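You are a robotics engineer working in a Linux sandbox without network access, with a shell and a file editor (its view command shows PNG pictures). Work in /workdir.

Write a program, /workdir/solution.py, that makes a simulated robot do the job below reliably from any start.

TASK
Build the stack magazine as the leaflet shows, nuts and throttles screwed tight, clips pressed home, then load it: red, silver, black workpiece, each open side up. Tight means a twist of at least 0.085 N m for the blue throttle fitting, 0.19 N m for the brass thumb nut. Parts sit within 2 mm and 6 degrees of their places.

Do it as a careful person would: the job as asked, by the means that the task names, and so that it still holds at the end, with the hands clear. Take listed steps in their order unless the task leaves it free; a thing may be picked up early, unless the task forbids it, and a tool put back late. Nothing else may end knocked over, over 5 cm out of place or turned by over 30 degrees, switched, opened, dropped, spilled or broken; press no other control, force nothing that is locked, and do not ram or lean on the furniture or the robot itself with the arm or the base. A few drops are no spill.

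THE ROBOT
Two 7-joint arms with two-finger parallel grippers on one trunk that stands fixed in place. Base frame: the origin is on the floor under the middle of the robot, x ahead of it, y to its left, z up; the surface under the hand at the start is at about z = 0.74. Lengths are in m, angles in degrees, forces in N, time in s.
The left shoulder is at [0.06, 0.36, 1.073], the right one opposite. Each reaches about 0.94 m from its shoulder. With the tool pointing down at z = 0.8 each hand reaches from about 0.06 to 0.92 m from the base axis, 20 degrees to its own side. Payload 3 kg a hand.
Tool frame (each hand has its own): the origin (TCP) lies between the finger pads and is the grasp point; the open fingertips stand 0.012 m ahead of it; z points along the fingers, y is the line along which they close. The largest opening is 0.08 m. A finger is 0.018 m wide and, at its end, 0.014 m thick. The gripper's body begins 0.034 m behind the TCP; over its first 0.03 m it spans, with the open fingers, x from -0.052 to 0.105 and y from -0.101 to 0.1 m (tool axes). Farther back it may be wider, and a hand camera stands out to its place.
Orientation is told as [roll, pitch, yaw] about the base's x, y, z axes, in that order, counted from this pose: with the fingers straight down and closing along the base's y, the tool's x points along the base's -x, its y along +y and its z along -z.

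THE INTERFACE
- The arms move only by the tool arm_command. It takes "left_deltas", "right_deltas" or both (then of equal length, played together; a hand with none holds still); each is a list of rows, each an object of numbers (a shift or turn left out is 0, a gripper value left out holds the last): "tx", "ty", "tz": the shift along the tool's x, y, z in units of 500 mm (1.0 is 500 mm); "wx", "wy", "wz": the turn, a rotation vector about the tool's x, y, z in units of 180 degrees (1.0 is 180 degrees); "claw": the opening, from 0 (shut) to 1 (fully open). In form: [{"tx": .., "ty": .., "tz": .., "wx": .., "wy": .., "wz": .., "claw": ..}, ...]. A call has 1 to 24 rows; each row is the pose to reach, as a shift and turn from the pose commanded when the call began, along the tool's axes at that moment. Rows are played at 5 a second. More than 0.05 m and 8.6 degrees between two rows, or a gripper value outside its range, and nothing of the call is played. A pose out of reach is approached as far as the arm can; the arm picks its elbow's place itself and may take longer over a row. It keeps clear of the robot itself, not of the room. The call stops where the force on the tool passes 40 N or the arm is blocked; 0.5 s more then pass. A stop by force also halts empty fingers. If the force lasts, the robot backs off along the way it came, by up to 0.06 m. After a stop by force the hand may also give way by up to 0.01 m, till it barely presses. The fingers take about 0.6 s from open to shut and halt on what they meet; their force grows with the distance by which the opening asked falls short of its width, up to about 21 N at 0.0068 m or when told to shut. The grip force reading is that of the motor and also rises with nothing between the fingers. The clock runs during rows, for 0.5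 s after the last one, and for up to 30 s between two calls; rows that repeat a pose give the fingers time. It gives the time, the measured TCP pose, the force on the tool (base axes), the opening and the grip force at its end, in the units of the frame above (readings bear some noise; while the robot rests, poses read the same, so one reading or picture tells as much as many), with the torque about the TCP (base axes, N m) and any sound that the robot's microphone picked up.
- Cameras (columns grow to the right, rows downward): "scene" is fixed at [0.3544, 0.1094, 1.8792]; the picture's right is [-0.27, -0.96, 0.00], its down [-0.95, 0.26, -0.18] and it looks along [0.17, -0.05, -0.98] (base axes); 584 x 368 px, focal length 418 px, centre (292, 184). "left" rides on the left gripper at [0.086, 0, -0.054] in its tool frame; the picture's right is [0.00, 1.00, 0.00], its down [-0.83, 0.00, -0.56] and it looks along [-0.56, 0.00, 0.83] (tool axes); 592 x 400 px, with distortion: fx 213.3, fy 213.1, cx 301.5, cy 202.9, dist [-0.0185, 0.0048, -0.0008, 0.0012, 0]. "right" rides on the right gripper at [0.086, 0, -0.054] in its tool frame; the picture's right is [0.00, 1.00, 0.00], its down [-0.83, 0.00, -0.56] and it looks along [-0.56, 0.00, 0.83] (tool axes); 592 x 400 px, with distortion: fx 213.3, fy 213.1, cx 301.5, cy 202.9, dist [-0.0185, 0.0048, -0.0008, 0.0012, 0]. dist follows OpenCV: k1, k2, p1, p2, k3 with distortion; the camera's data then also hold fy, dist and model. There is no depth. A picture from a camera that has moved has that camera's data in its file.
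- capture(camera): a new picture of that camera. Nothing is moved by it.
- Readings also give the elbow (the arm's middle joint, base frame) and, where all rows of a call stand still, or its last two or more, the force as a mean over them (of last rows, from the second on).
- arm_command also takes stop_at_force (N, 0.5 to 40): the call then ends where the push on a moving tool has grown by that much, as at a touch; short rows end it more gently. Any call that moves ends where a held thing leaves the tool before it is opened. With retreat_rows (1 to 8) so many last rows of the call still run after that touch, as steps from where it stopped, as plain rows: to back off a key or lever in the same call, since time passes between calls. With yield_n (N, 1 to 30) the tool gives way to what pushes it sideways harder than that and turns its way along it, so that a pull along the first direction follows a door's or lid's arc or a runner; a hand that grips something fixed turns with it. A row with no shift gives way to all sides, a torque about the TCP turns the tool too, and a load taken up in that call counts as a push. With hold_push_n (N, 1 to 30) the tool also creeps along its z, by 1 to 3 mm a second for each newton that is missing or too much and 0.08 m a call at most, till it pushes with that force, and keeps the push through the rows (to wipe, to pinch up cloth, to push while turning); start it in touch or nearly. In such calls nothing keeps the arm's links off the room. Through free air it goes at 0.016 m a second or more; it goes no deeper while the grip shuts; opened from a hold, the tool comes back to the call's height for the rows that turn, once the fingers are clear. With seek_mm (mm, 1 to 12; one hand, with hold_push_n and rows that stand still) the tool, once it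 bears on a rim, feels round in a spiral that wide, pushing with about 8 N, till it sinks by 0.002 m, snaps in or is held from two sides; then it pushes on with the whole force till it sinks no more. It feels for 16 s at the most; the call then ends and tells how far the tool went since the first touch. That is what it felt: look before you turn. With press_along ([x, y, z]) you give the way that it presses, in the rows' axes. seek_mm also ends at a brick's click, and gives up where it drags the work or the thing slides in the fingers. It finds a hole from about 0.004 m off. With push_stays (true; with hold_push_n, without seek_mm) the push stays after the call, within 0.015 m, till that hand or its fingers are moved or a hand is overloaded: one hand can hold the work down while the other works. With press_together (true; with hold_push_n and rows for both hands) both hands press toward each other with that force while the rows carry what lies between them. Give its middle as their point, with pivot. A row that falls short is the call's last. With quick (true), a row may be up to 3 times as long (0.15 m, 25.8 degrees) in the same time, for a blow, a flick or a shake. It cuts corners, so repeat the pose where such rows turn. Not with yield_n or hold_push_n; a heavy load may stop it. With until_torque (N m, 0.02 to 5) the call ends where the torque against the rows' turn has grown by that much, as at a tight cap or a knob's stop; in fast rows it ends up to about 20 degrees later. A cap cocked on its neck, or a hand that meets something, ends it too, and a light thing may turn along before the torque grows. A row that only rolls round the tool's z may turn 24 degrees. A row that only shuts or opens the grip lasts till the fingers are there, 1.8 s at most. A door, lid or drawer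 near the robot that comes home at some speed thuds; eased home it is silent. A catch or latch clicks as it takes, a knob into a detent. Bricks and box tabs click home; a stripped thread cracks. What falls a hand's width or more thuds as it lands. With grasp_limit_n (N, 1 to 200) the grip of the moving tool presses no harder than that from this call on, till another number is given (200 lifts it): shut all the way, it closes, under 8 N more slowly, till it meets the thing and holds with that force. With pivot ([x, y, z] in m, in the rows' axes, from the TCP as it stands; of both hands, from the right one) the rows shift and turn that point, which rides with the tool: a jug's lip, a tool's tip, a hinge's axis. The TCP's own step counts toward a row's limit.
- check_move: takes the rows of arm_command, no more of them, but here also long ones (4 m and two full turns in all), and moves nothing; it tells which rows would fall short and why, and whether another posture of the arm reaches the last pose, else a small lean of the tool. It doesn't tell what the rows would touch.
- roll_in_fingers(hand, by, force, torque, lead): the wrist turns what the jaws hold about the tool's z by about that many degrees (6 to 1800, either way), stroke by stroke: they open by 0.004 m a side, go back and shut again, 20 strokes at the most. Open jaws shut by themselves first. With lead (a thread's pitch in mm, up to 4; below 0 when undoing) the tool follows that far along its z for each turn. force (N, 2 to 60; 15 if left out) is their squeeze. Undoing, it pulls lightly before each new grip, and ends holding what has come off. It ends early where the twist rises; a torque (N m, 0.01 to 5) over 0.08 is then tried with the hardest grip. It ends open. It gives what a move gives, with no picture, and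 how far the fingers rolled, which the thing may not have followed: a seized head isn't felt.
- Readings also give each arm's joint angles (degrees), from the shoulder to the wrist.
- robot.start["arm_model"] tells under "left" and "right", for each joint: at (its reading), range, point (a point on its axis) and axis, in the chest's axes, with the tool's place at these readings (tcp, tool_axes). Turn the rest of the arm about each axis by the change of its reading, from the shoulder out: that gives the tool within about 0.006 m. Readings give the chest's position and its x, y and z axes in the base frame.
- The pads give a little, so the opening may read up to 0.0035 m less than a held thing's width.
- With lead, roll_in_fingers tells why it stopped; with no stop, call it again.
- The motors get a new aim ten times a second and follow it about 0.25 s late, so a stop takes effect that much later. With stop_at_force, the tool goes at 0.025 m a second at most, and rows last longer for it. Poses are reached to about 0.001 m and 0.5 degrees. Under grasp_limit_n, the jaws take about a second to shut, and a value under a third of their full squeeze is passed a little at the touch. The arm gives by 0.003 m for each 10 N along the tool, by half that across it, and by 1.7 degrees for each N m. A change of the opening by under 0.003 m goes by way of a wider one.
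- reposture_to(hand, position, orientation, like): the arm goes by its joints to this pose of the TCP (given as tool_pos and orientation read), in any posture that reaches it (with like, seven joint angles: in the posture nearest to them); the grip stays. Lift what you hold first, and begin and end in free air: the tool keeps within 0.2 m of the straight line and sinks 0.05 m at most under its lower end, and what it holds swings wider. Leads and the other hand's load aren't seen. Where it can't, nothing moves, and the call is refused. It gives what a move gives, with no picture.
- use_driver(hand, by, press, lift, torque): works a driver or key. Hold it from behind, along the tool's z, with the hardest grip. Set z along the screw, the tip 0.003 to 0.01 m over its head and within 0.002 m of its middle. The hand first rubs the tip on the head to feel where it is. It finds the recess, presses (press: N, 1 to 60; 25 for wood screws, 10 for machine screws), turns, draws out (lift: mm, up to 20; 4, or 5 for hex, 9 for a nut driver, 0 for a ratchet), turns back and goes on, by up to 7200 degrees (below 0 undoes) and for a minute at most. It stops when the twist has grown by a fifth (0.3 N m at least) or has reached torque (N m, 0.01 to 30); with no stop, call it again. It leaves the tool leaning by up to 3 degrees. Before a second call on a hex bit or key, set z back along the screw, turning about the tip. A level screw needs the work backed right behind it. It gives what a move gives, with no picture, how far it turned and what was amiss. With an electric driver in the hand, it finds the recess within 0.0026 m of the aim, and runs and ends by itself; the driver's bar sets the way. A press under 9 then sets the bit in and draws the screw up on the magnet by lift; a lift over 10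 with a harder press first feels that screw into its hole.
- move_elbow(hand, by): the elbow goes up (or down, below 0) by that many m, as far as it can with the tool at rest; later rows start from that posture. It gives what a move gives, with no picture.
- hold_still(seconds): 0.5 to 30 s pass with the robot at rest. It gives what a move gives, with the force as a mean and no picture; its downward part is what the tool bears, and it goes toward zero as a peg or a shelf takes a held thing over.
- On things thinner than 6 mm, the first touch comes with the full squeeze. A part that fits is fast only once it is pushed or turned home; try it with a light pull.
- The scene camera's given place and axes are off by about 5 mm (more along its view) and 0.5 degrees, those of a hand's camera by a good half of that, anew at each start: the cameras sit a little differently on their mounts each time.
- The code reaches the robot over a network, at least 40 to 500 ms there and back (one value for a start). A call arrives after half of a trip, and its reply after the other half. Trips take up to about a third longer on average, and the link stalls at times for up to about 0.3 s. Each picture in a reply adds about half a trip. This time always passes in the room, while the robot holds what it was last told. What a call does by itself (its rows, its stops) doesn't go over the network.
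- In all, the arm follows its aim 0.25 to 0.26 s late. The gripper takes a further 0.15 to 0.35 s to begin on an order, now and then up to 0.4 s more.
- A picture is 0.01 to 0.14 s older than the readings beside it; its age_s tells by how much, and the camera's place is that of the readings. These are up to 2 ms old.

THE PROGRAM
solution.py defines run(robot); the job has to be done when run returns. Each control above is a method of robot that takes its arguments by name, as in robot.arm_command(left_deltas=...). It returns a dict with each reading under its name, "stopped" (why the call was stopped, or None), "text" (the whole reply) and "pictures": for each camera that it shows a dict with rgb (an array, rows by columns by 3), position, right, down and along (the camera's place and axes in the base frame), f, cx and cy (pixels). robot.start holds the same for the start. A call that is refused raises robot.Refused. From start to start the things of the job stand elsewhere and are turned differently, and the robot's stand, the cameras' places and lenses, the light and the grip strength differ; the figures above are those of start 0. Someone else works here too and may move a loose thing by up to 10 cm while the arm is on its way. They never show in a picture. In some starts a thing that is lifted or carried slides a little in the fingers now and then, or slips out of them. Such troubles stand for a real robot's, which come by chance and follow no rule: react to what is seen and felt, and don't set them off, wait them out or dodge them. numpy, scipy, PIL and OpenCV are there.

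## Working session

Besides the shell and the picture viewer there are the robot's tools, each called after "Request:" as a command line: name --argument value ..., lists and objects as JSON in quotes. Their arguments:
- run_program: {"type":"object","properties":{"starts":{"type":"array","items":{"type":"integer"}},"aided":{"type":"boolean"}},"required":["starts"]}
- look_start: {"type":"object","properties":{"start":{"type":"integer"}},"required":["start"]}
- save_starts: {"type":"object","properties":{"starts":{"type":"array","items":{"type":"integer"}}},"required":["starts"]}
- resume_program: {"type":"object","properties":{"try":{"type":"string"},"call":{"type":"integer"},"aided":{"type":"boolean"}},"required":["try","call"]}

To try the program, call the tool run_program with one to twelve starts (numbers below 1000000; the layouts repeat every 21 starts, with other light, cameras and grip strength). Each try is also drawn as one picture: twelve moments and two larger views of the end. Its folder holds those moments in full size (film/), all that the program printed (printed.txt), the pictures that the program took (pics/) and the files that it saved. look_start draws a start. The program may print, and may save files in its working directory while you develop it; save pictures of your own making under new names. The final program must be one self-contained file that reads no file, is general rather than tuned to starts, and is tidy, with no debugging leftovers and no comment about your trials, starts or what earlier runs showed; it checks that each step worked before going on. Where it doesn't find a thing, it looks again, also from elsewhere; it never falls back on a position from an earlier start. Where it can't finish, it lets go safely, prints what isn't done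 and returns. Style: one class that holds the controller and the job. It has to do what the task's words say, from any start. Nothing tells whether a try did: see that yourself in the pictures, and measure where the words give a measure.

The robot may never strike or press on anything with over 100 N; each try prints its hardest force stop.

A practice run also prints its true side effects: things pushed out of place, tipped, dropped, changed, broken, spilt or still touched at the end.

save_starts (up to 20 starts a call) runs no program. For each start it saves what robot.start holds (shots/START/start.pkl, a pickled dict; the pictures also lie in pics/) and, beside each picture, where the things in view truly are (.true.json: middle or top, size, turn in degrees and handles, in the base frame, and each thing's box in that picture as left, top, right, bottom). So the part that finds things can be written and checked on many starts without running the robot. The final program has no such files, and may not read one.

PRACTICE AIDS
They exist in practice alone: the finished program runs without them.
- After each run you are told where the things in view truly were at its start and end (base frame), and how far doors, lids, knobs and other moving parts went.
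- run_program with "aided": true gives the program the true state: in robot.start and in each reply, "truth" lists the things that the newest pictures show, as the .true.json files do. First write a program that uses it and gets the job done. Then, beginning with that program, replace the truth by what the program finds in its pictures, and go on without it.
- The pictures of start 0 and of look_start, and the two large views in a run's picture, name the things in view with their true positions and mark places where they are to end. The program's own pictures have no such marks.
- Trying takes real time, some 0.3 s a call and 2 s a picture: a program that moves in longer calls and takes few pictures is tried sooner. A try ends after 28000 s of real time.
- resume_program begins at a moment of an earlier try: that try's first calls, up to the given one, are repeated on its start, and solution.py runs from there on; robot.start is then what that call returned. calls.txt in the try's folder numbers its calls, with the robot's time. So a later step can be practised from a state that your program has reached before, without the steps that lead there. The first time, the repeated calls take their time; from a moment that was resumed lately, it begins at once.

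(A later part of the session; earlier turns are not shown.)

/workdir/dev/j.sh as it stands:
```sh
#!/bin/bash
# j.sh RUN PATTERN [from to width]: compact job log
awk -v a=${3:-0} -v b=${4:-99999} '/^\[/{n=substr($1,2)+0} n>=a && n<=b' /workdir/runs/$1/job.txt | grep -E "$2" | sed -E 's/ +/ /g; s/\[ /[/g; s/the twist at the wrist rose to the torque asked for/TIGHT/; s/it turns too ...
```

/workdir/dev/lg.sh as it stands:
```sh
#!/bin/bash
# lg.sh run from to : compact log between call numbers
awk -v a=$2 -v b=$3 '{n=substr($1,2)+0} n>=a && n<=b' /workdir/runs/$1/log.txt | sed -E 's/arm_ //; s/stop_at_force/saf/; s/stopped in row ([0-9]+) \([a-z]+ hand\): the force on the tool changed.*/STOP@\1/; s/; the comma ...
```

Request:
run_program --starts '[44,45,47,48,50,54,57,58,60,61]' --aided true

```text
start 44: the program ran to its end; ended at 136 s after 53 calls; force stops 0; side effects: none; picture: runs/021_start44/film.png
truly, at the start (base frame, m): feeder base plate middle [0.7, -0.075, 0.771], turned -90.0 degrees; gold guide rail middle [0.695, 0.293, 0.753], turned 2.0 degrees; gold guide rail middle [0.931, 0.197, 0.753], turned 21.0 degrees; white pusher middle [0.62, 0.184, 0.751], turned -138.0 degrees; orange link pin middle [0.617, -0.072, 0.756], turned 56.0 degrees; red end stop middle [0.553, 0.086, 0.756], turned -97.0 degrees; blue tube bridge middle [0.851, -0.395, 0.75], turned -39.0 degrees; clear magazine tube middle [0.618, -0.422, 0.775], turned 51.0 degrees; red workpiece middle [0.483, -0.112, 0.752], turned -115.0 degrees; silver workpiece middle [0.652, -0.315, 0.752], turned 46.0 degrees; black workpiece middle [0.746, -0.346, 0.752], turned -105.0 degrees; push cylinder middle [0.536, 0.221, 0.751], turned -87.0 degrees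; blue throttle fitting middle [0.462, 0.209, 0.757], turned 95.0 degrees; blue throttle fitting middle [0.618, -0.027, 0.757], turned -111.0 degrees; black reed switch middle [0.559, -0.124, 0.772], turned -90.0 degrees; black reed switch middle [0.559, -0.17, 0.772], turned -90.0 degrees
truly, at the end (base frame, m): feeder base plate middle [0.699, -0.075, 0.771], turned -90.0 degrees; gold guide rail middle [0.669, -0.155, 0.767], turned -91.0 degrees; white pusher middle [0.62, 0.184, 0.751], turned -138.0 degrees; orange link pin middle [0.617, -0.072, 0.756], turned 56.0 degrees; red end stop middle [0.553, 0.086, 0.756], turned -97.0 degrees; blue tube bridge middle [0.851, -0.395, 0.75], turned -39.0 degrees; clear magazine tube middle [0.618, -0.422, 0.775], turned 51.0 degrees; red workpiece middle [0.483, -0.112, 0.752], turned -115.0 degrees; silver workpiece middle [0.652, -0.315, 0.752], turned 46.0 degrees; black workpiece middle [0.746, -0.346, 0.752], turned -105.0 degrees; push cylinder middle [0.536, 0.221, 0.751], turned -87.0 degrees; blue throttle fitting middle [0.462, 0.209, 0.757], turned 95.0 degrees; blue throttle fitting middle [0.618, -0.027, 0.757], turned -111.0 degrees; black reed switch middle [0.559, -0.124, 0.772], turned -90.0 degrees; black reed switch middle [0.559, -0.17, 0.772], turned -90.0 degrees; green light sensor middle [0.499, 0.012, 0.752], turned -9.0 degrees
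Stopped: no hand can get at the rail. Not done: rail, stop, pusher, cylinder, throttle, throttle, pin, sensor, reed, reed, bridge, nut, nut, tube, red workpiece, silver workpiece, black workpiece.

start 45: the program ran to its end; ended at 1574 s after 465 calls; force stops 0; side effects: none; picture: runs/021_start45/film.png
truly, at the start (base frame, m): feeder base plate middle [0.788, -0.019, 0.771], turned -83.0 degrees; gold guide rail middle [0.671, 0.371, 0.753], turned -2.0 degrees; gold guide rail middle [0.89, 0.321, 0.753], turned -2.0 degrees; white pusher middle [0.631, 0.245, 0.751], turned -72.0 degrees; orange link pin middle [0.681, -0.019, 0.756], turned 48.0 degrees; red end stop middle [0.669, 0.137, 0.756], turned -139.0 degrees; blue tube bridge middle [0.778, -0.316, 0.75], turned 11.0 degrees; clear magazine tube middle [0.657, -0.243, 0.775], turned -51.0 degrees; red workpiece middle [0.933, -0.393, 0.752], turned 115.0 degrees; silver workpiece middle [0.655, -0.359, 0.752], turned 72.0 degrees; black workpiece middle [0.573, -0.299, 0.752], turned -56.0 degrees; push cylinder middle [0.526, 0.094, 0.751], turned -83.0 degrees; blue throttle fitting middle [0.682, 0.041, 0.757], turned 132.0 degrees; blue throttle fitting middle [0.688, 0.08, 0.757], turned -83.0 degrees; black reed switch middle [0.595, -0.067, 0.772], turned -90.0 degrees; black reed switch middle [0.595, -0.113, 0.772], turned -90.0 degrees
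truly, at the end (base frame, m): feeder base plate middle [0.766, -0.021, 0.771], turned -88.0 degrees; gold guide rail middle [0.74, -0.102, 0.767], turned -88.0 degrees; gold guide rail middle [0.799, -0.1, 0.767], turned -88.0 degrees; white pusher middle [0.767, -0.031, 0.765], turned -87.0 degrees; orange link pin middle [0.764, 0.007, 0.774], turned 19.0 degrees; red end stop middle [0.772, -0.186, 0.77], turned 92.0 degrees; blue tube bridge middle [0.77, -0.102, 0.791], turned 92.0 degrees; clear magazine tube middle [0.768, -0.101, 0.825], turned -51.0 degrees; red workpiece middle [0.77, -0.102, 0.789], turned 73.0 degrees; silver workpiece middle [0.768, -0.102, 0.815], turned 92.0 degrees; black workpiece middle [0.768, -0.101, 0.84], turned -42.0 degrees; push cylinder middle [0.763, 0.071, 0.771], turned -88.0 degrees; blue throttle fitting middle [0.761, 0.133, 0.793], turned 153.0 degrees; blue throttle fitting middle [0.764, 0.045, 0.793], turned -136.0 degrees; black reed switch middle [0.763, 0.069, 0.779], turned -90.0 degrees; black reed switch middle [0.762, 0.109, 0.779], turned -89.0 degrees
The magazine is built and loaded.

start 47: the program ran to its end; ended at 1381 s after 451 calls; force stops 0; side effects: none; picture: runs/021_start47/film.png
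truly, at the start (base frame, m): feeder base plate middle [0.707, 0.034, 0.771], turned -89.0 degrees; gold guide rail middle [0.693, 0.405, 0.753], turned 2.0 degrees; gold guide rail middle [0.923, 0.315, 0.753], turned 163.0 degrees; white pusher middle [0.55, 0.335, 0.751], turned 106.0 degrees; orange link pin middle [0.591, 0.153, 0.756], turned 127.0 degrees; red end stop middle [0.703, 0.314, 0.756], turned -3.0 degrees; blue tube bridge middle [0.762, -0.216, 0.75], turned -92.0 degrees; clear magazine tube middle [0.698, -0.317, 0.775], turned -78.0 degrees; red workpiece middle [0.585, -0.153, 0.752], turned -158.0 degrees; silver workpiece middle [0.799, -0.324, 0.752], turned 81.0 degrees; black workpiece middle [0.546, -0.224, 0.752], turned 81.0 degrees; push cylinder middle [0.618, 0.276, 0.751], turned -97.0 degrees; blue throttle fitting middle [0.58, 0.047, 0.757], turned 111.0 degrees; blue throttle fitting middle [0.802, 0.312, 0.757], turned 72.0 degrees; black reed switch middle [0.527, 0.005, 0.772], turned -90.0 degrees; black reed switch middle [0.527, -0.041, 0.772], turned -90.0 degrees
truly, at the end (base frame, m): feeder base plate middle [0.705, 0.033, 0.771], turned -89.0 degrees; gold guide rail middle [0.675, -0.047, 0.767], turned -89.0 degrees; gold guide rail middle [0.735, -0.047, 0.767], turned 91.0 degrees; white pusher middle [0.705, 0.023, 0.765], turned -88.0 degrees; orange link pin middle [0.704, 0.061, 0.774], turned 79.0 degrees; red end stop middle [0.706, -0.131, 0.77], turned 91.0 degrees; blue tube bridge middle [0.705, -0.046, 0.791], turned -89.0 degrees; clear magazine tube middle [0.705, -0.046, 0.824], turned -47.0 degrees; red workpiece middle [0.705, -0.045, 0.766], turned -142.0 degrees; silver workpiece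 middle [0.705, -0.044, 0.791], turned 110.0 degrees; black workpiece middle [0.705, -0.047, 0.816], turned 97.0 degrees; push cylinder middle [0.704, 0.126, 0.771], turned -90.0 degrees; blue throttle fitting middle [0.704, 0.099, 0.793], turned 22.0 degrees; blue throttle fitting middle [0.703, 0.187, 0.793], turned 58.0 degrees; black reed switch middle [0.704, 0.123, 0.779], turned -91.0 degrees; black reed switch middle [0.703, 0.163, 0.779], turned -89.0 degrees
The magazine is built and loaded.

start 48: the program ran to its end; ended at 267 s after 104 calls; force stops 0; side effects: sf stop is still touched; picture: runs/021_start48/film.png
truly, at the start (base frame, m): feeder base plate middle [0.742, -0.023, 0.771], turned -83.0 degrees; gold guide rail middle [0.656, 0.233, 0.753], turned -157.0 degrees; gold guide rail middle [0.812, 0.31, 0.753], turned 95.0 degrees; white pusher middle [0.913, 0.308, 0.751], turned -115.0 degrees; orange link pin middle [0.474, -0.024, 0.756], turned 156.0 degrees; red end stop middle [0.593, 0.145, 0.756], turned 75.0 degrees; blue tube bridge middle [0.829, -0.306, 0.75], turned -49.0 degrees; clear magazine tube middle [0.489, -0.2, 0.775], turned -144.0 degrees; red workpiece middle [0.564, -0.192, 0.752], turned 108.0 degrees; silver workpiece middle [0.697, -0.268, 0.752], turned -35.0 degrees; black workpiece middle [0.644, -0.34, 0.752], turned 169.0 degrees; push cylinder middle [0.61, 0.336, 0.751], turned 177.0 degrees; blue throttle fitting middle [0.627, -0.065, 0.757], turned -64.0 degrees; blue throttle fitting middle [0.623, -0.219, 0.757], turned 107.0 degrees; black reed switch middle [0.533, -0.062, 0.772], turned -88.0 degrees; black reed switch middle [0.535, -0.108, 0.772], turned -88.0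 degrees
truly, at the end (base frame, m): feeder base plate middle [0.742, -0.023, 0.771], turned -83.0 degrees; gold guide rail middle [0.782, -0.099, 0.767], turned -83.0 degrees; gold guide rail middle [0.723, -0.106, 0.767], turned 97.0 degrees; white pusher middle [0.913, 0.308, 0.751], turned -115.0 degrees; orange link pin middle [0.474, -0.024, 0.756], turned 156.0 degrees; red end stop middle [0.579, -0.56, 1.025], turned -90.0 degrees; blue tube bridge middle [0.829, -0.306, 0.75], turned -49.0 degrees; clear magazine tube middle [0.489, -0.2, 0.775], turned -144.0 degrees; red workpiece middle [0.564, -0.192, 0.752], turned 108.0 degrees; silver workpiece middle [0.697, -0.268, 0.752], turned -35.0 degrees; black workpiece middle [0.644, -0.34, 0.752], turned 169.0 degrees; push cylinder middle [0.61, 0.336, 0.751], turned 177.0 degrees; blue throttle fitting middle [0.627, -0.065, 0.757], turned -64.0 degrees; blue throttle fitting middle [0.623, -0.219, 0.757], turned 107.0 degrees; black reed switch middle [0.533, -0.062, 0.772], turned -88.0 degrees; black reed switch middle [0.535, -0.108, 0.772], turned -88.0 degrees
Stopped: no hand can get at the stop. Not done: stop, pusher, cylinder, throttle, throttle, pin, sensor, reed, reed, bridge, nut, nut, tube, red workpiece, silver workpiece, black workpiece.

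start 50: the program ran to its end; ended at 1818 s after 649 calls; force stops 0; side effects: none; picture: runs/021_start50/film.png
truly, at the start (base frame, m): feeder base plate middle [0.73, 0.0, 0.771], turned -89.0 degrees; gold guide rail middle [0.619, 0.207, 0.753], turned -81.0 degrees; gold guide rail middle [0.811, 0.297, 0.753], turned -84.0 degrees; white pusher middle [0.905, 0.311, 0.751], turned -108.0 degrees; orange link pin middle [0.526, -0.082, 0.756], turned -129.0 degrees; red end stop middle [0.558, 0.348, 0.756], turned -25.0 degrees; blue tube bridge middle [0.941, -0.294, 0.75], turned -104.0 degrees; clear magazine tube middle [0.838, -0.332, 0.775], turned 145.0 degrees; red workpiece middle [0.654, -0.299, 0.752], turned 88.0 degrees; silver workpiece middle [0.556, -0.261, 0.752], turned -92.0 degrees; black workpiece middle [0.728, -0.278, 0.752], turned 112.0 degrees; push cylinder middle [0.682, 0.401, 0.751], turned 6.0 degrees; blue throttle fitting middle [0.498, 0.094, 0.757], turned 75.0 degrees; blue throttle fitting middle [0.834, 0.041, 0.757], turned -38.0 degrees; black reed switch middle [0.603, -0.079, 0.772], turned -88.0 degrees; black reed switch middle [0.605, -0.125, 0.772], turned -88.0 degrees
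truly, at the end (base frame, m): feeder base plate middle [0.727, 0.0, 0.771], turned -89.0 degrees; gold guide rail middle [0.699, -0.08, 0.767], turned -89.0 degrees; gold guide rail middle [0.758, -0.08, 0.767], turned -89.0 degrees; white pusher middle [0.727, -0.01, 0.765], turned -89.0 degrees; orange link pin middle [0.726, 0.028, 0.774], turned 105.0 degrees; red end stop middle [0.731, -0.165, 0.77], turned 92.0 degrees; blue tube bridge middle [0.728, -0.079, 0.791], turned -89.0 degrees; clear magazine tube middle [0.729, -0.08, 0.824], turned 176.0 degrees; red workpiece middle [0.728, -0.083, 0.766], turned 106.0 degrees; silver workpiece middle [0.73, -0.08, 0.791], turned -92.0 degrees; black workpiece middle [0.728, -0.08, 0.816], turned 128.0 degrees; push cylinder middle [0.725, 0.092, 0.771], turned -89.0 degrees; blue throttle fitting middle [0.724, 0.154, 0.793], turned 94.0 degrees; blue throttle fitting middle [0.726, 0.066, 0.793], turned 48.0 degrees; black reed switch middle [0.725, 0.09, 0.779], turned -89.0 degrees; black reed switch middle [0.724, 0.13, 0.779], turned -91.0 degrees
The magazine is built and loaded.

start 54: the program ran to its end; ended at 1353 s after 432 calls; force stops 0; side effects: none; picture: runs/021_start54/film.png
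truly, at the start (base frame, m): feeder base plate middle [0.747, 0.084, 0.771], turned -91.0 degrees; gold guide rail middle [0.755, 0.382, 0.753], turned -91.0 degrees; gold guide rail middle [0.889, 0.39, 0.753], turned 180.0 degrees; white pusher middle [0.71, 0.365, 0.751], turned -90.0 degrees; orange link pin middle [0.519, 0.026, 0.756], turned 109.0 degrees; red end stop middle [0.532, 0.286, 0.756], turned 26.0 degrees; blue tube bridge middle [0.81, -0.207, 0.75], turned -96.0 degrees; clear magazine tube middle [0.562, -0.07, 0.775], turned -74.0 degrees; red workpiece middle [0.846, 0.164, 0.752], turned -24.0 degrees; silver workpiece middle [0.813, -0.319, 0.752], turned 116.0 degrees; black workpiece middle [0.586, -0.195, 0.752], turned 79.0 degrees; push cylinder middle [0.601, 0.366, 0.751], turned -90.0 degrees; blue throttle fitting middle [0.653, -0.036, 0.757], turned 2.0 degrees; blue throttle fitting middle [0.66, 0.224, 0.757], turned -74.0 degrees; black reed switch middle [0.603, 0.079, 0.772], turned -87.0 degrees; black reed switch middle [0.606, 0.033, 0.772], turned -87.0 degrees
truly, at the end (base frame, m): feeder base plate middle [0.744, 0.085, 0.771], turned -91.0 degrees; gold guide rail middle [0.772, 0.005, 0.767], turned -91.0 degrees; gold guide rail middle [0.713, 0.006, 0.767], turned 89.0 degrees; white pusher middle [0.744, 0.075, 0.765], turned -92.0 degrees; red end stop middle [0.741, -0.08, 0.77], turned 89.0 degrees; blue tube bridge middle [0.743, 0.004, 0.791], turned -91.0 degrees; clear magazine tube middle [0.743, 0.005, 0.824], turned -60.0 degrees; red workpiece middle [0.744, 0.005, 0.766], turned -10.0 degrees; silver workpiece middle [0.742, 0.004, 0.791], turned 144.0 degrees; black workpiece middle [0.743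, 0.003, 0.816], turned 93.0 degrees; push cylinder middle [0.746, 0.177, 0.771], turned -92.0 degrees; blue throttle fitting middle [0.745, 0.151, 0.793], turned -43.0 degrees; blue throttle fitting middle [0.748, 0.239, 0.793], turned -105.0 degrees; black reed switch middle [0.746, 0.175, 0.779], turned -92.0 degrees; black reed switch middle [0.747, 0.215, 0.779], turned -92.0 degrees; green light sensor middle [0.741, -0.079, 0.79], turned -92.0 degrees
The magazine is built and loaded.

start 57: the program ran to its end; ended at 1649 s after 652 calls; force stops 0; side effects: none; picture: runs/021_start57/film.png
truly, at the start (base frame, m): feeder base plate middle [0.746, -0.021, 0.771], turned -91.0 degrees; gold guide rail middle [0.718, 0.275, 0.753], turned -102.0 degrees; gold guide rail middle [0.856, 0.313, 0.753], turned 92.0 degrees; white pusher middle [0.501, 0.231, 0.751], turned 125.0 degrees; orange link pin middle [0.626, -0.155, 0.756], turned -123.0 degrees; red end stop middle [0.792, 0.279, 0.756], turned 84.0 degrees; blue tube bridge middle [0.856, -0.306, 0.75], turned -9.0 degrees; clear magazine tube middle [0.554, -0.267, 0.775], turned 18.0 degrees; red workpiece middle [0.471, -0.123, 0.752], turned 45.0 degrees; silver workpiece middle [0.635, 0.05, 0.752], turned -98.0 degrees; black workpiece middle [0.519, -0.395, 0.752], turned 84.0 degrees; push cylinder middle [0.606, 0.257, 0.751], turned 110.0 degrees; blue throttle fitting middle [0.471, 0.051, 0.757], turned 170.0 degrees; blue throttle fitting middle [0.634, -0.008, 0.757], turned -108.0 degrees; black reed switch middle [0.545, -0.067, 0.772], turned -90.0 degrees; black reed switch middle [0.545, -0.113, 0.772], turned -90.0 degrees
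truly, at the end (base frame, m): feeder base plate middle [0.727, -0.024, 0.771], turned -95.0 degrees; gold guide rail middle [0.69, -0.1, 0.767], turned 85.0 degrees; gold guide rail middle [0.749, -0.106, 0.767], turned -96.0 degrees; white pusher middle [0.726, -0.034, 0.765], turned -95.0 degrees; orange link pin middle [0.729, 0.005, 0.774], turned -81.0 degrees; red end stop middle [0.711, -0.189, 0.77], turned 85.0 degrees; blue tube bridge middle [0.856, -0.306, 0.75], turned -9.0 degrees; clear magazine tube middle [0.554, -0.267, 0.775], turned 18.0 degrees; red workpiece middle [0.471, -0.123, 0.752], turned 45.0 degrees; silver workpiece middle [0.635, 0.05, 0.752], turned -98.0 degrees; black workpiece middle [0.519, -0.395, 0.752], turned 84.0 degrees; push cylinder middle [0.735, 0.068, 0.771], turned -95.0 degrees; blue throttle fitting middle [0.733, 0.042, 0.793], turned -177.0 degrees; blue throttle fitting middle [0.741, 0.129, 0.793], turned -146.0 degrees; black reed switch middle [0.545, -0.067, 0.772], turned -90.0 degrees; black reed switch middle [0.545, -0.113, 0.772], turned -90.0 degrees
Stopped: no hand can get at the sensor. Not done: sensor, reed, reed, bridge, nut, nut, tube, red workpiece, silver workpiece, black workpiece.

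start 58: the program ran to its end; ended at 1399 s after 451 calls; force stops 0; side effects: none; picture: runs/021_start58/film.png
truly, at the start (base frame, m): feeder base plate middle [0.74, -0.049, 0.771], turned -91.0 degrees; gold guide rail middle [0.752, 0.228, 0.753], turned -106.0 degrees; gold guide rail middle [0.91, 0.235, 0.753], turned 174.0 degrees; white pusher middle [0.584, 0.118, 0.751], turned -61.0 degrees; orange link pin middle [0.861, 0.112, 0.756], turned -31.0 degrees; red end stop middle [0.649, -0.069, 0.756], turned -18.0 degrees; blue tube bridge middle [0.787, -0.352, 0.75], turned -84.0 degrees; clear magazine tube middle [0.667, -0.296, 0.775], turned -17.0 degrees; red workpiece middle [0.885, -0.483, 0.752], turned 142.0 degrees; silver workpiece middle [0.528, -0.263, 0.752], turned -12.0 degrees; black workpiece middle [0.603, -0.4, 0.752], turned -90.0 degrees; push cylinder middle [0.589, 0.248, 0.751], turned -38.0 degrees; blue throttle fitting middle [0.524, 0.002, 0.757], turned -58.0 degrees; blue throttle fitting middle [0.644, 0.017, 0.757], turned 166.0 degrees; black reed switch middle [0.579, -0.125, 0.772], turned -91.0 degrees; black reed switch middle [0.579, -0.171, 0.772], turned -91.0 degrees
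truly, at the end (base frame, m): feeder base plate middle [0.74, -0.049, 0.771], turned -92.0 degrees; gold guide rail middle [0.708, -0.128, 0.767], turned -92.0 degrees; gold guide rail middle [0.767, -0.13, 0.767], turned 88.0 degrees; white pusher middle [0.74, -0.059, 0.765], turned -91.0 degrees; orange link pin middle [0.74, -0.021, 0.774], turned -63.0 degrees; red end stop middle [0.735, -0.215, 0.77], turned -92.0 degrees; blue tube bridge middle [0.738, -0.13, 0.791], turned -92.0 degrees; clear magazine tube middle [0.738, -0.13, 0.824], turned 3.0 degrees; silver workpiece middle [0.739, -0.129, 0.791], turned -18.0 degrees; black workpiece middle [0.738, -0.13, 0.816], turned -79.0 degrees; push cylinder middle [0.743, 0.043, 0.771], turned -91.0 degrees; blue throttle fitting middle [0.742, 0.017, 0.793], turned -128.0 degrees; blue throttle fitting middle [0.744, 0.105, 0.793], turned 138.0 degrees; black reed switch middle [0.742, 0.041, 0.779], turned -92.0 degrees; black reed switch middle [0.744, 0.081, 0.779], turned -91.0 degrees; green light sensor middle [0.735, -0.213, 0.79], turned -92.0 degrees
The magazine is built and loaded.

start 60: the program ran to its end; ended at 905 s after 340 calls; force stops 0; side effects: none; picture: runs/021_start60/film.png
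truly, at the start (base frame, m): feeder base plate middle [0.719, -0.066, 0.771], turned -90.0 degrees; gold guide rail middle [0.928, 0.252, 0.753], turned 107.0 degrees; gold guide rail middle [0.799, 0.227, 0.753], turned -97.0 degrees; white pusher middle [0.68, 0.194, 0.751], turned -78.0 degrees; orange link pin middle [0.487, -0.383, 0.756], turned 80.0 degrees; red end stop middle [0.621, 0.301, 0.756], turned 146.0 degrees; blue tube bridge middle [0.881, -0.373, 0.75], turned -2.0 degrees; clear magazine tube middle [0.72, -0.42, 0.775], turned 70.0 degrees; red workpiece middle [0.758, -0.5, 0.752], turned 16.0 degrees; silver workpiece middle [0.573, -0.365, 0.752], turned 39.0 degrees; black workpiece middle [0.595, -0.284, 0.752], turned 109.0 degrees; push cylinder middle [0.566, 0.187, 0.751], turned -137.0 degrees; blue throttle fitting middle [0.454, 0.26, 0.757], turned 163.0 degrees; blue throttle fitting middle [0.807, 0.074, 0.757], turned 176.0 degrees; black reed switch middle [0.518, -0.157, 0.772], turned -81.0 degrees; black reed switch middle [0.525, -0.203, 0.772], turned -81.0 degrees
truly, at the end (base frame, m): feeder base plate middle [0.719, -0.066, 0.771], turned -90.0 degrees; gold guide rail middle [0.749, -0.146, 0.767], turned 90.0 degrees; gold guide rail middle [0.69, -0.147, 0.767], turned -89.0 degrees; white pusher middle [0.719, -0.1, 0.765], turned -90.0 degrees; orange link pin middle [0.711, -0.037, 0.761], turned 92.0 degrees; red end stop middle [0.72, -0.232, 0.77], turned 91.0 degrees; blue tube bridge middle [0.881, -0.373, 0.75], turned -2.0 degrees; clear magazine tube middle [0.72, -0.42, 0.775], turned 70.0 degrees; red workpiece middle [0.758, -0.5, 0.752], turned 16.0 degrees; silver workpiece middle [0.573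, -0.365, 0.752], turned 39.0 degrees; black workpiece middle [0.595, -0.284, 0.752], turned 109.0 degrees; push cylinder middle [0.718, 0.005, 0.769], turned -86.0 degrees; blue throttle fitting middle [0.717, -0.02, 0.792], turned -119.0 degrees; blue throttle fitting middle [0.711, 0.067, 0.788], turned 94.0 degrees; black reed switch middle [0.518, -0.157, 0.772], turned -81.0 degrees; black reed switch middle [0.525, -0.203, 0.772], turned -81.0 degrees
Stopped: no hand can get at the pin. Not done: pin, sensor, reed, reed, bridge, nut, nut, tube, red workpiece, silver workpiece, black workpiece.

start 61: the program ran to its end; ended at 211 s after 81 calls; force stops 0; side effects: none; picture: runs/021_start61/film.png
truly, at the start (base frame, m): feeder base plate middle [0.756, -0.003, 0.771], turned -91.0 degrees; gold guide rail middle [0.942, 0.332, 0.753], turned 106.0 degrees; gold guide rail middle [0.641, 0.427, 0.753], turned -11.0 degrees; white pusher middle [0.864, 0.303, 0.751], turned -82.0 degrees; orange link pin middle [0.679, 0.111, 0.756], turned -116.0 degrees; red end stop middle [0.524, 0.108, 0.756], turned 102.0 degrees; blue tube bridge middle [0.838, -0.323, 0.75], turned 134.0 degrees; clear magazine tube middle [0.684, -0.261, 0.775], turned 143.0 degrees; red workpiece middle [0.663, -0.185, 0.752], turned -12.0 degrees; silver workpiece middle [0.605, -0.262, 0.752], turned 58.0 degrees; black workpiece middle [0.576, -0.187, 0.752], turned 110.0 degrees; push cylinder middle [0.643, 0.313, 0.751], turned 131.0 degrees; blue throttle fitting middle [0.652, 0.028, 0.757], turned 166.0 degrees; blue throttle fitting middle [0.533, 0.308, 0.757], turned -94.0 degrees; black reed switch middle [0.595, -0.017, 0.772],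 turned -90.0 degrees; black reed switch middle [0.595, -0.063, 0.772], turned -90.0 degrees
truly, at the end (base frame, m): feeder base plate middle [0.756, -0.003, 0.771], turned -91.0 degrees; gold guide rail middle [1.024, 0.365, 0.753], turned 165.0 degrees; gold guide rail middle [0.726, -0.083, 0.767], turned -91.0 degrees; white pusher middle [0.864, 0.303, 0.751], turned -82.0 degrees; orange link pin middle [0.679, 0.111, 0.756], turned -116.0 degrees; red end stop middle [0.524, 0.108, 0.756], turned 102.0 degrees; blue tube bridge middle [0.838, -0.323, 0.75], turned 134.0 degrees; clear magazine tube middle [0.684, -0.261, 0.775], turned 143.0 degrees; red workpiece middle [0.663, -0.185, 0.752], turned -12.0 degrees; silver workpiece middle [0.605, -0.262, 0.752], turned 58.0 degrees; black workpiece middle [0.576, -0.187, 0.752], turned 110.0 degrees; push cylinder middle [0.643, 0.313, 0.751], turned 131.0 degrees; blue throttle fitting middle [0.652, 0.028, 0.757], turned 166.0 degrees; blue throttle fitting middle [0.533, 0.308, 0.757], turned -94.0 degrees; black reed switch middle [0.595, -0.017, 0.772], turned -90.0 degrees; black reed switch middle [0.595, -0.063, 0.772], turned -90.0 degrees
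Stopped: no hand can get at the rail. Not done: rail, stop, pusher, cylinder, throttle, throttle, pin, sensor, reed, reed, bridge, nut, nut, tube, red workpiece, silver workpiece, black workpiece.
```

```bash
cd /workdir/dev; for s in 44 61 48; do echo "=== $s"; ./j.sh 021_start$s '.' 0 9999 170 | tail -42; done
```

```text
=== 44
[32] enlist throttle [461.5 209.6 740. ] 0 m0.47 s0.50 c0.32
[32] survey lost: [] plate [699.8 -74.7 740. ] -90
[32] == 0 rail t=54
[32] plan rail [694.8 292.9 740. ] 2 l lean 10 x 0 slant 0 cost 7
[35] see rail s0.83 c0.98 d [0.3 -0.1 -0. -0. 0. -0.2]
[40] picked gap 15.9
[43] held rail s0.79 c0.99 d [0.1 0.1 0.4 -0.3 -0.1 0.1]
[43] plate plate s0.66 c0.98 d [0.3 0.3 0. -0. 0. 0. ]
[47] seek [[-.0014, .0001, -.0001]] sank
[47] release off [-2.1 0. 0.3]
[51] plate plate s0.70 c0.99 d [-0.5 -1.5 -0. 0. -0. -0.5]
[51] inspect rail s0.82 c0.99 #2 d [0.4 0.1 0. -0. 0.2 -0.6]
[51] == 1 rail t=123
[51] !! next_move no hand can get at the rail
[51] == 1 rail t=123
[51] !! next_move no hand can get at the rail
[51] == 1 rail t=123
[51] !! next_move no hand can get at the rail
[51] == 1 rail t=123
[51] !! next_move no hand can get at the rail
[51] == 1 rail t=123
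[51] !! next_move no hand can get at the rail
[51] == 1 rail t=123
[51] !! next_move no hand can get at the rail
[53] end 1 sim 136.3 real 357
=== 61
[32] survey lost: [] plate [756.2 -2.9 740. ] -91
[32] == 0 rail t=56
[32] plan rail [641.2 427. 740. ] 169 l lean 10 x 0 slant 0 cost 7
[35] see rail s0.86 c0.98 d [-0.3 -0.4 -0. 0. -0. -0.1]
[40] picked gap 16.0
[43] held rail s0.83 c0.98 d [0.6 0. 0.3 -0.2 -0.1 -0. ]
[43] plate plate s0.68 c0.98 d [0.1 0.2 -0. -0. -0. -0. ]
[47] seek [[-.0003, -.0005, -0.0298]] sank
[47] release off [0.3 -1. 0.4]
[51] plate plate s0.77 c0.99 d [0.2 -0.2 0. 0. -0. 0. ]
[51] inspect rail s0.86 c0.99 #2 d [0.3 0.3 0.1 -0.1 -0. -0. ]
[51] == 1 rail t=122
[51] plan rail [942.1 332.2 740. ] 106 l lean 10 x -45 slant 27 cost 55 -> [520. -100. 740.] 90
[53] see rail s0.84 c0.98 d [0.1 0.2 0. 0. 0. -0. ]
[58] !! call the rail slipped out of the fingers
[58] == 1 rail t=144
[64] !located rail [955.2 337.8 740. ] 106 ['[955.2 337.8 740. ] 106 m0.86 s0.86 c1.00', '[971.9 343.2 750.4] -74 tilt 91 m0.69 s0.49 c0.99', '[958.3 339.9 746.5] -74 til
[64] plan rail [955.2 337.8 740. ] 106 l lean 30 x -66 slant 35 cost 74 -> [520. -100. 740.] 90
[66] see rail s0.81 c0.99 d [-0.1 0.2 -0. -0. 0. -0. ]
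[72] !not picked gap 59.8
[72] plan rail [955. 337.7 740. ] 106 l lean 30 x -66 slant 35 cost 74 -> [520. -100. 740.] 90
[74] !unseen rail s0.36 c0.22 #1 d [46. -8.5 -0. 0. -0. 59. ]
[74] !not picked gap 79.6
[80] !located rail [1023.9 364.7 740. ] 165 ['[1023.9 364.7 740. ] 165 m0.85 s0.90 c0.98', '[1025.8 384.8 741.6] -15 tilt 107 m0.49 s0.49 c0.72', '[1002.4 364.8 740. ] 17
[80] !! next_move no hand can get at the rail
[80] == 1 rail t=198
[80] !! next_move no hand can get at the rail
[80] == 1 rail t=198
[80] !! next_move no hand can get at the rail
[80] == 1 rail t=198
[80] !! next_move no hand can get at the rail
[80] == 1 rail t=198
[80] !! next_move no hand can get at the rail
[81] end 1 sim 210.7 real 426
=== 48
[32] survey lost: [] plate [742.3 -23.1 740. ] -83
[32] == 0 rail t=60
[32] plan rail [812.1 310.7 740. ] 95 l lean 20 x 0 slant 0 cost 9
[35] see rail s0.84 c0.98 d [0.1 -0.1 0. 0. 0. -0.1]
[40] picked gap 15.7
[42] held rail s0.77 c1.00 d [1.3 0.1 0.5 -0.1 -0.1 -0.1]
[42] plate plate s0.74 c0.98 d [0.2 0.1 0. -0. 0. 0. ]
[45] release off [0.2 -0.3 0.6]
[49] plate plate s0.76 c0.98 d [0.1 0.1 -0. -0. 0. -0. ]
[49] inspect rail s0.85 c0.99 #2 d [-0. 0.3 -0.1 0.1 0.1 0.1]
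[49] == 1 rail t=127
[49] plan rail [655.8 232.9 740. ] 23 r lean 20 x 0 slant 0 cost 10
[54] see rail s0.88 c0.98 d [-0. -0.4 0. 0. -0. -0.3]
[59] picked gap 16.0
[61] held rail s0.83 c0.99 #4 d [0.6 0.2 0. -0.2 -0.1 -0.1]
[61] plate plate s0.72 c0.91 d [-0. -0.2 -0. -0. 0. 0. ]
[64] release off [-0.2 0.3 0.2]
[68] plate plate s0.71 c0.93 d [-0.1 0.2 -0. -0. 0. -0. ]
[68] inspect rail s0.87 c0.99 #2 d [-0.1 0.3 -0. 0. -0.2 -0. ]
[68] == 2 stop t=171
[68] plan stop [593.1 145.3 740. ] 75 r lean 0 x 0 slant 0 cost 5
[70] see stop s0.82 c0.83 d [0.1 0. -0. 0. 0. -0.2]
[75] !! call the stop slipped out of the fingers
[75] == 2 stop t=184
[102] !located stop [652.9 -586.1 740. ] 77 ['[652.9 -586.1 740. ] 77 m0.70 s0.19 c0.39', '[650.9 -528.5 740. ] 77 m0.65 s0.18 c0.40', '[652.7 -529.2 767.8] 108 tilt 169 
[102] !! next_move no hand can get at the stop
[102] == 2 stop t=232
[102] !! next_move no hand can get at the stop
[102] == 2 stop t=232
[102] !! next_move no hand can get at the stop
[102] == 2 stop t=232
[102] !! next_move no hand can get at the stop
[102] == 2 stop t=232
[102] !! next_move no hand can get at the stop
[104] end 2 sim 266.5 real 493
```

```bash
cd /workdir/dev; ./lg.sh 021_start48 70 78 260; echo; ./lg.sh 021_start61 53 60 260;  ./lg.sh 021_start61 65 74 260
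```

```text
[70] ## see stop s0.82 c0.83 d [0.1 0. -0. 0. 0. -0.2]
[71] 179s r 2 saf: 10,gap: 29.0 at [593. 145.6 790.6] [-0.2 0.1 164.3] F [0.9,0.6,0.1] M [0.03,0.01,-0.02] gap 29.5 0.1 | q 
[72] 180s r 5 saf: 6 at [593.2 145.4 767. ] [0.1 0.2 164.7] F [0.4,-1.5,-0.3] M [-0.01,0.0,0.03] gap 29.5 0.0 | q 
[73] 182s r 3 saf: 6 at [593.2 145.3 759.5] [0.1 0.2 164.7] F [-0.1,-0.5,-0.4] M [0.01,-0.01,0.02] gap 29.5 0.1 | q 
[74] 183s r 1 gap: 0.0 at [593.1 145.5 759.4] [0.1 0.2 164.2] F [0.8,0.3,0.3] M [0.02,0.0,0.01] gap 17.2 42.8 | q 
[75] 184s r 3 at [593.1 145.9 784.8] [0.1 0.2 164.1] F [0.2,-0.6,0.1] M [0.0,-0.02,0.03] gap 2.5 43.0 | q 
[75] ## !! call the stop slipped out of the fingers
[75] ## == 2 stop t=184
[76] 190s r 24 at [583. -346.4 883.3] [0.2 0. 49.7] F [0.6,-0.8,0.2] M [0.02,-0.01,0.01] gap 2.5 43.0 | q [-30,15,31,132,-14,35,-39]
[77] 194s r 14 at [585. -561.4 1048.2] [0.2 0.1 0.4] F [-0.7,-0.5,0.0] M [-0.02,0.0,-0.01] gap 2.5 42.8 | q [-40,4,20,117,-1,59,-20]
[78] 198s l 15 gap: 80.0 at [563.8 235.5 910.1] [0.1 0.1 -0.2] F [0.0,0.4,0.2] M [-0.03,0.01,0.02] gap 79.9 0.0 | q [-5,10,19,133,-5,38,17]

[53] ## see rail s0.84 c0.98 d [0.1 0.2 0. 0. 0. -0. ]
[54] 139s l 3 saf: 10,gap: 34.0 at [925.7 375.7 798.1] [27.3 -8.8 -79.1] F [-0.1,0.3,-0.3] M [0.03,0.02,0.01] gap 33.6 0.2 | q 
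[55] 141s l 5 saf: 6 at [928.4 373.9 775. ] [27.3 -8.8 -78.5] F [0.6,-1.0,-0.3] M [-0.01,0.02,0.02] gap 33.6 0.0 | q 
[56] 142s l 3 saf: 6 at [925.8 374.2 767.5] [27.3 -8.8 -78.5] F [0.4,0.2,-0.1] M [-0.02,0.0,0.0] gap 33.6 0.0 | q 
[57] 143s l 1 gap: 0.0 at [925.7 374.1 768.1] [27.3 -8.8 -78.5] F [0.7,-0.4,2.3] M [0.08,0.04,0.0] gap 15.5 42.1 | q 
[58] 144s l 3 at [925.7 374.7 793.7] [27.3 -8.8 -78.5] F [0.5,-0.1,-0.5] M [0.0,0.0,-0.01] gap 0.0 32.7 | q 
[58] ## !! call the rail slipped out of the fingers
[58] ## == 1 rail t=144
[59] 149s l 20 gap: 80.0 at [829. 426. 909.5] [-0.3 -0.1 -0.4] F [-0.2,0.7,0.2] M [0.02,0.0,-0.01] gap 79.9 0.1 | q [-12,53,12,62,-10,66,-1]
[65] 170s l 16 gap: 80.0 at [938. 399.1 831.7] [21.8 -28.2 -54.5] F [-0.1,0.5,0.3] M [-0.03,0.02,0.02] gap 79.9 0.0 | q [-17,74,26,52,-18,25,-51]
[66] ## see rail s0.81 c0.99 d [-0.1 0.2 -0. -0. 0. -0. ]
[67] 173s l 3 saf: 10,gap: 60.0 at [935. 398.7 799.4] [21.9 -28.2 -54.5] F [-0.2,-0.1,0.2] M [0.02,0.01,-0.03] gap 59.8 0.0 | q 
[68] 175s l 5 saf: 6 at [934.7 400.1 776.6] [21.3 -28.5 -54.9] F [0.2,-0.2,0.4] M [-0.01,-0.01,-0.01] gap 59.8 0.0 | q 
[69] 176s l 3 saf: 6 at [935.3 399.7 771.6] [21.5 -28. -54.5] F [-0.5,-0.4,0.5] M [0.02,0.01,-0.01] gap 59.8 0.1 | q 
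[70] 177s l 1 gap: 0.0 at [935.6 399.2 771.4] [21.5 -28. -54.4] F [-0.8,-0.6,-0.8] M [0.0,-0.01,0.0] gap 0.2 28.8 | q 
[71] 179s l 1 gap: 60.0 at [935.6 399.4 771.4] [21.6 -28. -54.4] F [-0.4,0.2,0.0] M [-0.02,0.02,0.02] gap 59.8 0.1 | q 
[72] 180s l 4 at [934. 399.7 832. ] [21.7 -28. -54.5] F [0.5,-0.8,0.6] M [0.0,0.01,-0.01] gap 59.8 0.0 | q 
[72] ## !not picked gap 59.8
[72] ## plan rail [955. 337.7 740. ] 106 l lean 30 x -66 slant 35 cost 74 -> [520. -100. 740.] 90
[73] 189s l 7 gap: 80.0 at [936.8 400.1 830.4] [21.7 -28.1 -54.5] F [0.0,0.1,0.8] M [-0.05,0.03,0.02] gap 79.6 0.0 | q [-17,74,26,52,-18,25,-52]
[74] ## !unseen rail s0.36 c0.22 #1 d [46. -8.5 -0. 0. -0. 59. ]
[74] ## !not picked gap 79.6
```

```bash
cd /workdir/dev; ./j.sh 021_start57 '==|!|plan|seek|heard' 0 9999 190 | uniq | tail -75
```

```text
[96] plan stop [792.6 278.4 740. ] 84 l lean 0 x 0 slant 0 cost 16 -> [620. 120. 740.] 150
[111] plan stop [620.4 119.9 740. ] -30 r lean 0 x 0 slant 0 cost 5
[129] == 3 pusher t=328
[129] plan pusher [501.1 231. 740. ] 125 r lean 0 x -17 slant 0 cost 11
[150] == 4 cylinder t=367
[150] plan cylinder [611.6 240.6 740. ] 110 l lean 0 x 3 slant 0 cost 8
[154] !neighbours gone ['silver workpiece']
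[154] !not picked gap 79.9
[160] !located silver workpiece [635. 50.3 740. ] -0 ['[635. 50.3 740. ] -0 m1.23 s0.66 c0.83', '[635.2 50.4 763.1] -162 tilt 179 m1.08 s0.52 c0.81', '[620.2 50.4 755.5] -1 tilt 89 m0.76 s0.
[160] plan cylinder [611.9 240.4 740. ] 110 l lean 0 x 3 slant 0 cost 8
[173] heard snap
[177] == 5 throttle t=428
[177] plan throttle [634.1 -8.3 740. ] -0 l lean 0 x 0 slant 0 cost 2
[191] seek [[-.0007, -.0003, .0001]] sank
[207] !! screw the throttle did not come tight
[207] == 5 throttle t=582
[213] heard snap
[224] == 6 throttle t=633
[224] plan throttle [471.3 50.8 740. ] -0 l lean 0 x 0 slant 0 cost 2
[252] == 7 pin t=778
[252] plan pin [625.5 -155.2 740. ] -0 r lean 0 x 0 slant 0 cost 9
[269] == 8 sensor t=814
[269] plan sensor [538.6 344.5 740. ] 174 l lean 0 x 0 slant 0 cost 15 -> [600. 140. 740.] 180
[279] !stop row 13 (left hand): the held thing left the tool
[279] !! call the sensor slipped out of the fingers
[279] == 8 sensor t=838
[285] !located sensor [597.8 203.6 751.6] -75 tilt 90 ['[597.8 203.6 751.6] -75 tilt 90 m0.85 s0.60 c0.94', '[590.7 226.8 751.5] 109 tilt 90 m0.85 s0.59 c0.88', '[582.8 211.9 750.8] 17 tilt 
[285] plan sensor [597.8 203.6 751.6] -75 tilt 90 l lean 2 x 5 slant 0 cost 41 -> [626.1 109.4 751. ] -60 tilt 90
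[299] plan sensor [627.9 110.2 751. ] -60 tilt 90 l lean 34 x 5 slant 0 cost 21 -> [480. 158.4 740. ] -90
[301] !not picked gap 79.8
[301] plan sensor [632.1 128.9 749.9] 32 tilt 90 r lean 1 x 5 slant 0 cost 42 -> [606.1 150.6 751. ] 60 tilt 90
[317] plan sensor [606.2 151.3 751. ] 60 tilt 90 r lean 0 x 5 slant 0 cost 41 -> [606.1 150.6 751. ] 60 tilt 90
[331] plan sensor [605.5 150.6 751. ] 60 tilt 90 r lean 0 x 5 slant 0 cost 41 -> [606.1 150.6 751. ] 60 tilt 90
[345] plan sensor [606.4 150.8 751. ] 60 tilt 90 r lean 0 x 5 slant 0 cost 41 -> [606.1 150.6 751. ] 60 tilt 90
[359] plan sensor [606.1 150.8 751. ] 60 tilt 90 r lean 0 x 5 slant 0 cost 41 -> [606.1 150.6 751. ] 60 tilt 90
[373] plan sensor [605.9 150.8 751. ] 60 tilt 90 r lean 0 x 5 slant 0 cost 41 -> [606.1 150.6 751. ] 60 tilt 90
[387] plan sensor [606.6 150.6 751. ] 60 tilt 90 r lean 0 x 5 slant 0 cost 41 -> [606.1 150.6 751. ] 60 tilt 90
[401] plan sensor [606.6 151.9 751. ] 60 tilt 90 r lean 0 x 5 slant 0 cost 41 -> [606.1 150.6 751. ] 60 tilt 90
[415] plan sensor [604.7 150.6 751. ] 60 tilt 90 r lean 0 x 5 slant 0 cost 41 -> [606.1 150.6 751. ] 60 tilt 90
[429] plan sensor [605.7 151.7 751. ] 60 tilt 90 r lean 0 x 5 slant 0 cost 41 -> [606.1 150.6 751. ] 60 tilt 90
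[443] !! fetch the sensor could not be picked up
[443] == 8 sensor t=1138
[443] plan sensor [607. 151.7 751. ] 60 tilt 90 r lean 0 x 5 slant 0 cost 41 -> [606.1 150.6 751. ] 60 tilt 90
[457] plan sensor [605.7 151.4 751. ] 60 tilt 90 r lean 0 x 5 slant 0 cost 41 -> [606.1 150.6 751. ] 60 tilt 90
[471] plan sensor [605.7 149.6 751. ] 60 tilt 90 r lean 0 x 5 slant 0 cost 41 -> [606.1 150.6 751. ] 60 tilt 90
[473] !not picked gap 79.7
[473] plan sensor [606.4 150.1 755.1] 60 tilt 103 l lean 3 x 7 slant 0 cost 42 -> [606.1 150.6 751. ] 60 tilt 90
[490] plan sensor [605.8 150. 751. ] 60 tilt 90 r lean 0 x 5 slant 0 cost 41 -> [606.1 150.6 751. ] 60 tilt 90
[507] plan sensor [606.9 150.9 751. ] 60 tilt 90 r lean 0 x 5 slant 0 cost 41 -> [606.1 150.6 751. ] 60 tilt 90
[521] plan sensor [606.7 150.5 751. ] 60 tilt 90 r lean 0 x 5 slant 0 cost 41 -> [606.1 150.6 751. ] 60 tilt 90
[535] plan sensor [606.9 150.7 751. ] 60 tilt 90 r lean 0 x 5 slant 0 cost 41 -> [606.1 150.6 751. ] 60 tilt 90
[549] plan sensor [606. 150.5 751. ] 60 tilt 90 r lean 0 x 5 slant 0 cost 41 -> [606.1 150.6 751. ] 60 tilt 90
[551] !not picked gap 80.2
[551] plan sensor [607. 151.1 755. ] 59 tilt 103 l lean 3 x 7 slant 0 cost 42 -> [606.1 150.6 751. ] 60 tilt 90
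[568] plan sensor [607.4 150.1 751. ] 60 tilt 90 r lean 0 x 5 slant 0 cost 41 -> [606.1 150.6 751. ] 60 tilt 90
[579] !not picked gap 36.2
[579] plan sensor [606.4 148.6 751.8] 60 tilt 88 r lean 2 x 5 slant 0 cost 41 -> [606.1 150.6 751. ] 60 tilt 90
[581] !not picked gap 80.0
[581] !! fetch the sensor could not be picked up
[581] == 8 sensor t=1399
[581] plan sensor [579.9 179. 752.2] -17 tilt 79 r lean 23 x 5 slant 0 cost 20 -> [578.6 160.8 740. ] 150
[596] plan sensor [579.2 160.1 740. ] 150 r lean 10 x 0 slant 0 cost 4
[611] seek [[-.0023, -.0006, .0001]]
[612] seek [[-.0024, .0007, .0002]]
[619] seek [[.0012, -.0021, .0005]]
[620] seek [[-.0007, -.0026, .0001]]
[627] seek [[.0004, .0029, 0.0]]
[628] seek [[.0002, .0045, -.0067]] sank
[633] !! mount the sensor did not stay in its place
[633] == 8 sensor t=1577
[642] !located sensor [701.4 -160.8 765.4] 175 tilt 91 ['[701.4 -160.8 765.4] 175 tilt 91 m0.54 s0.74 c0.93', '[725.6 -163.2 764.9] -7 tilt 89 m0.54 s0.73 c0.82', '[702. -159.9 764.8] 172 ti
[642] !! next_move no hand can get at the sensor
[642] == 8 sensor t=1592
[651] !located sensor [701.6 -160.9 764.9] 174 tilt 89 ['[701.6 -160.9 764.9] 174 tilt 89 m0.59 s0.67 c0.92', '[725.7 -163.4 765.1] -6 tilt 90 m0.59 s0.69 c0.82', '[701.6 -160.9 765. ] 174 t
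[651] !! next_move no hand can get at the sensor
```

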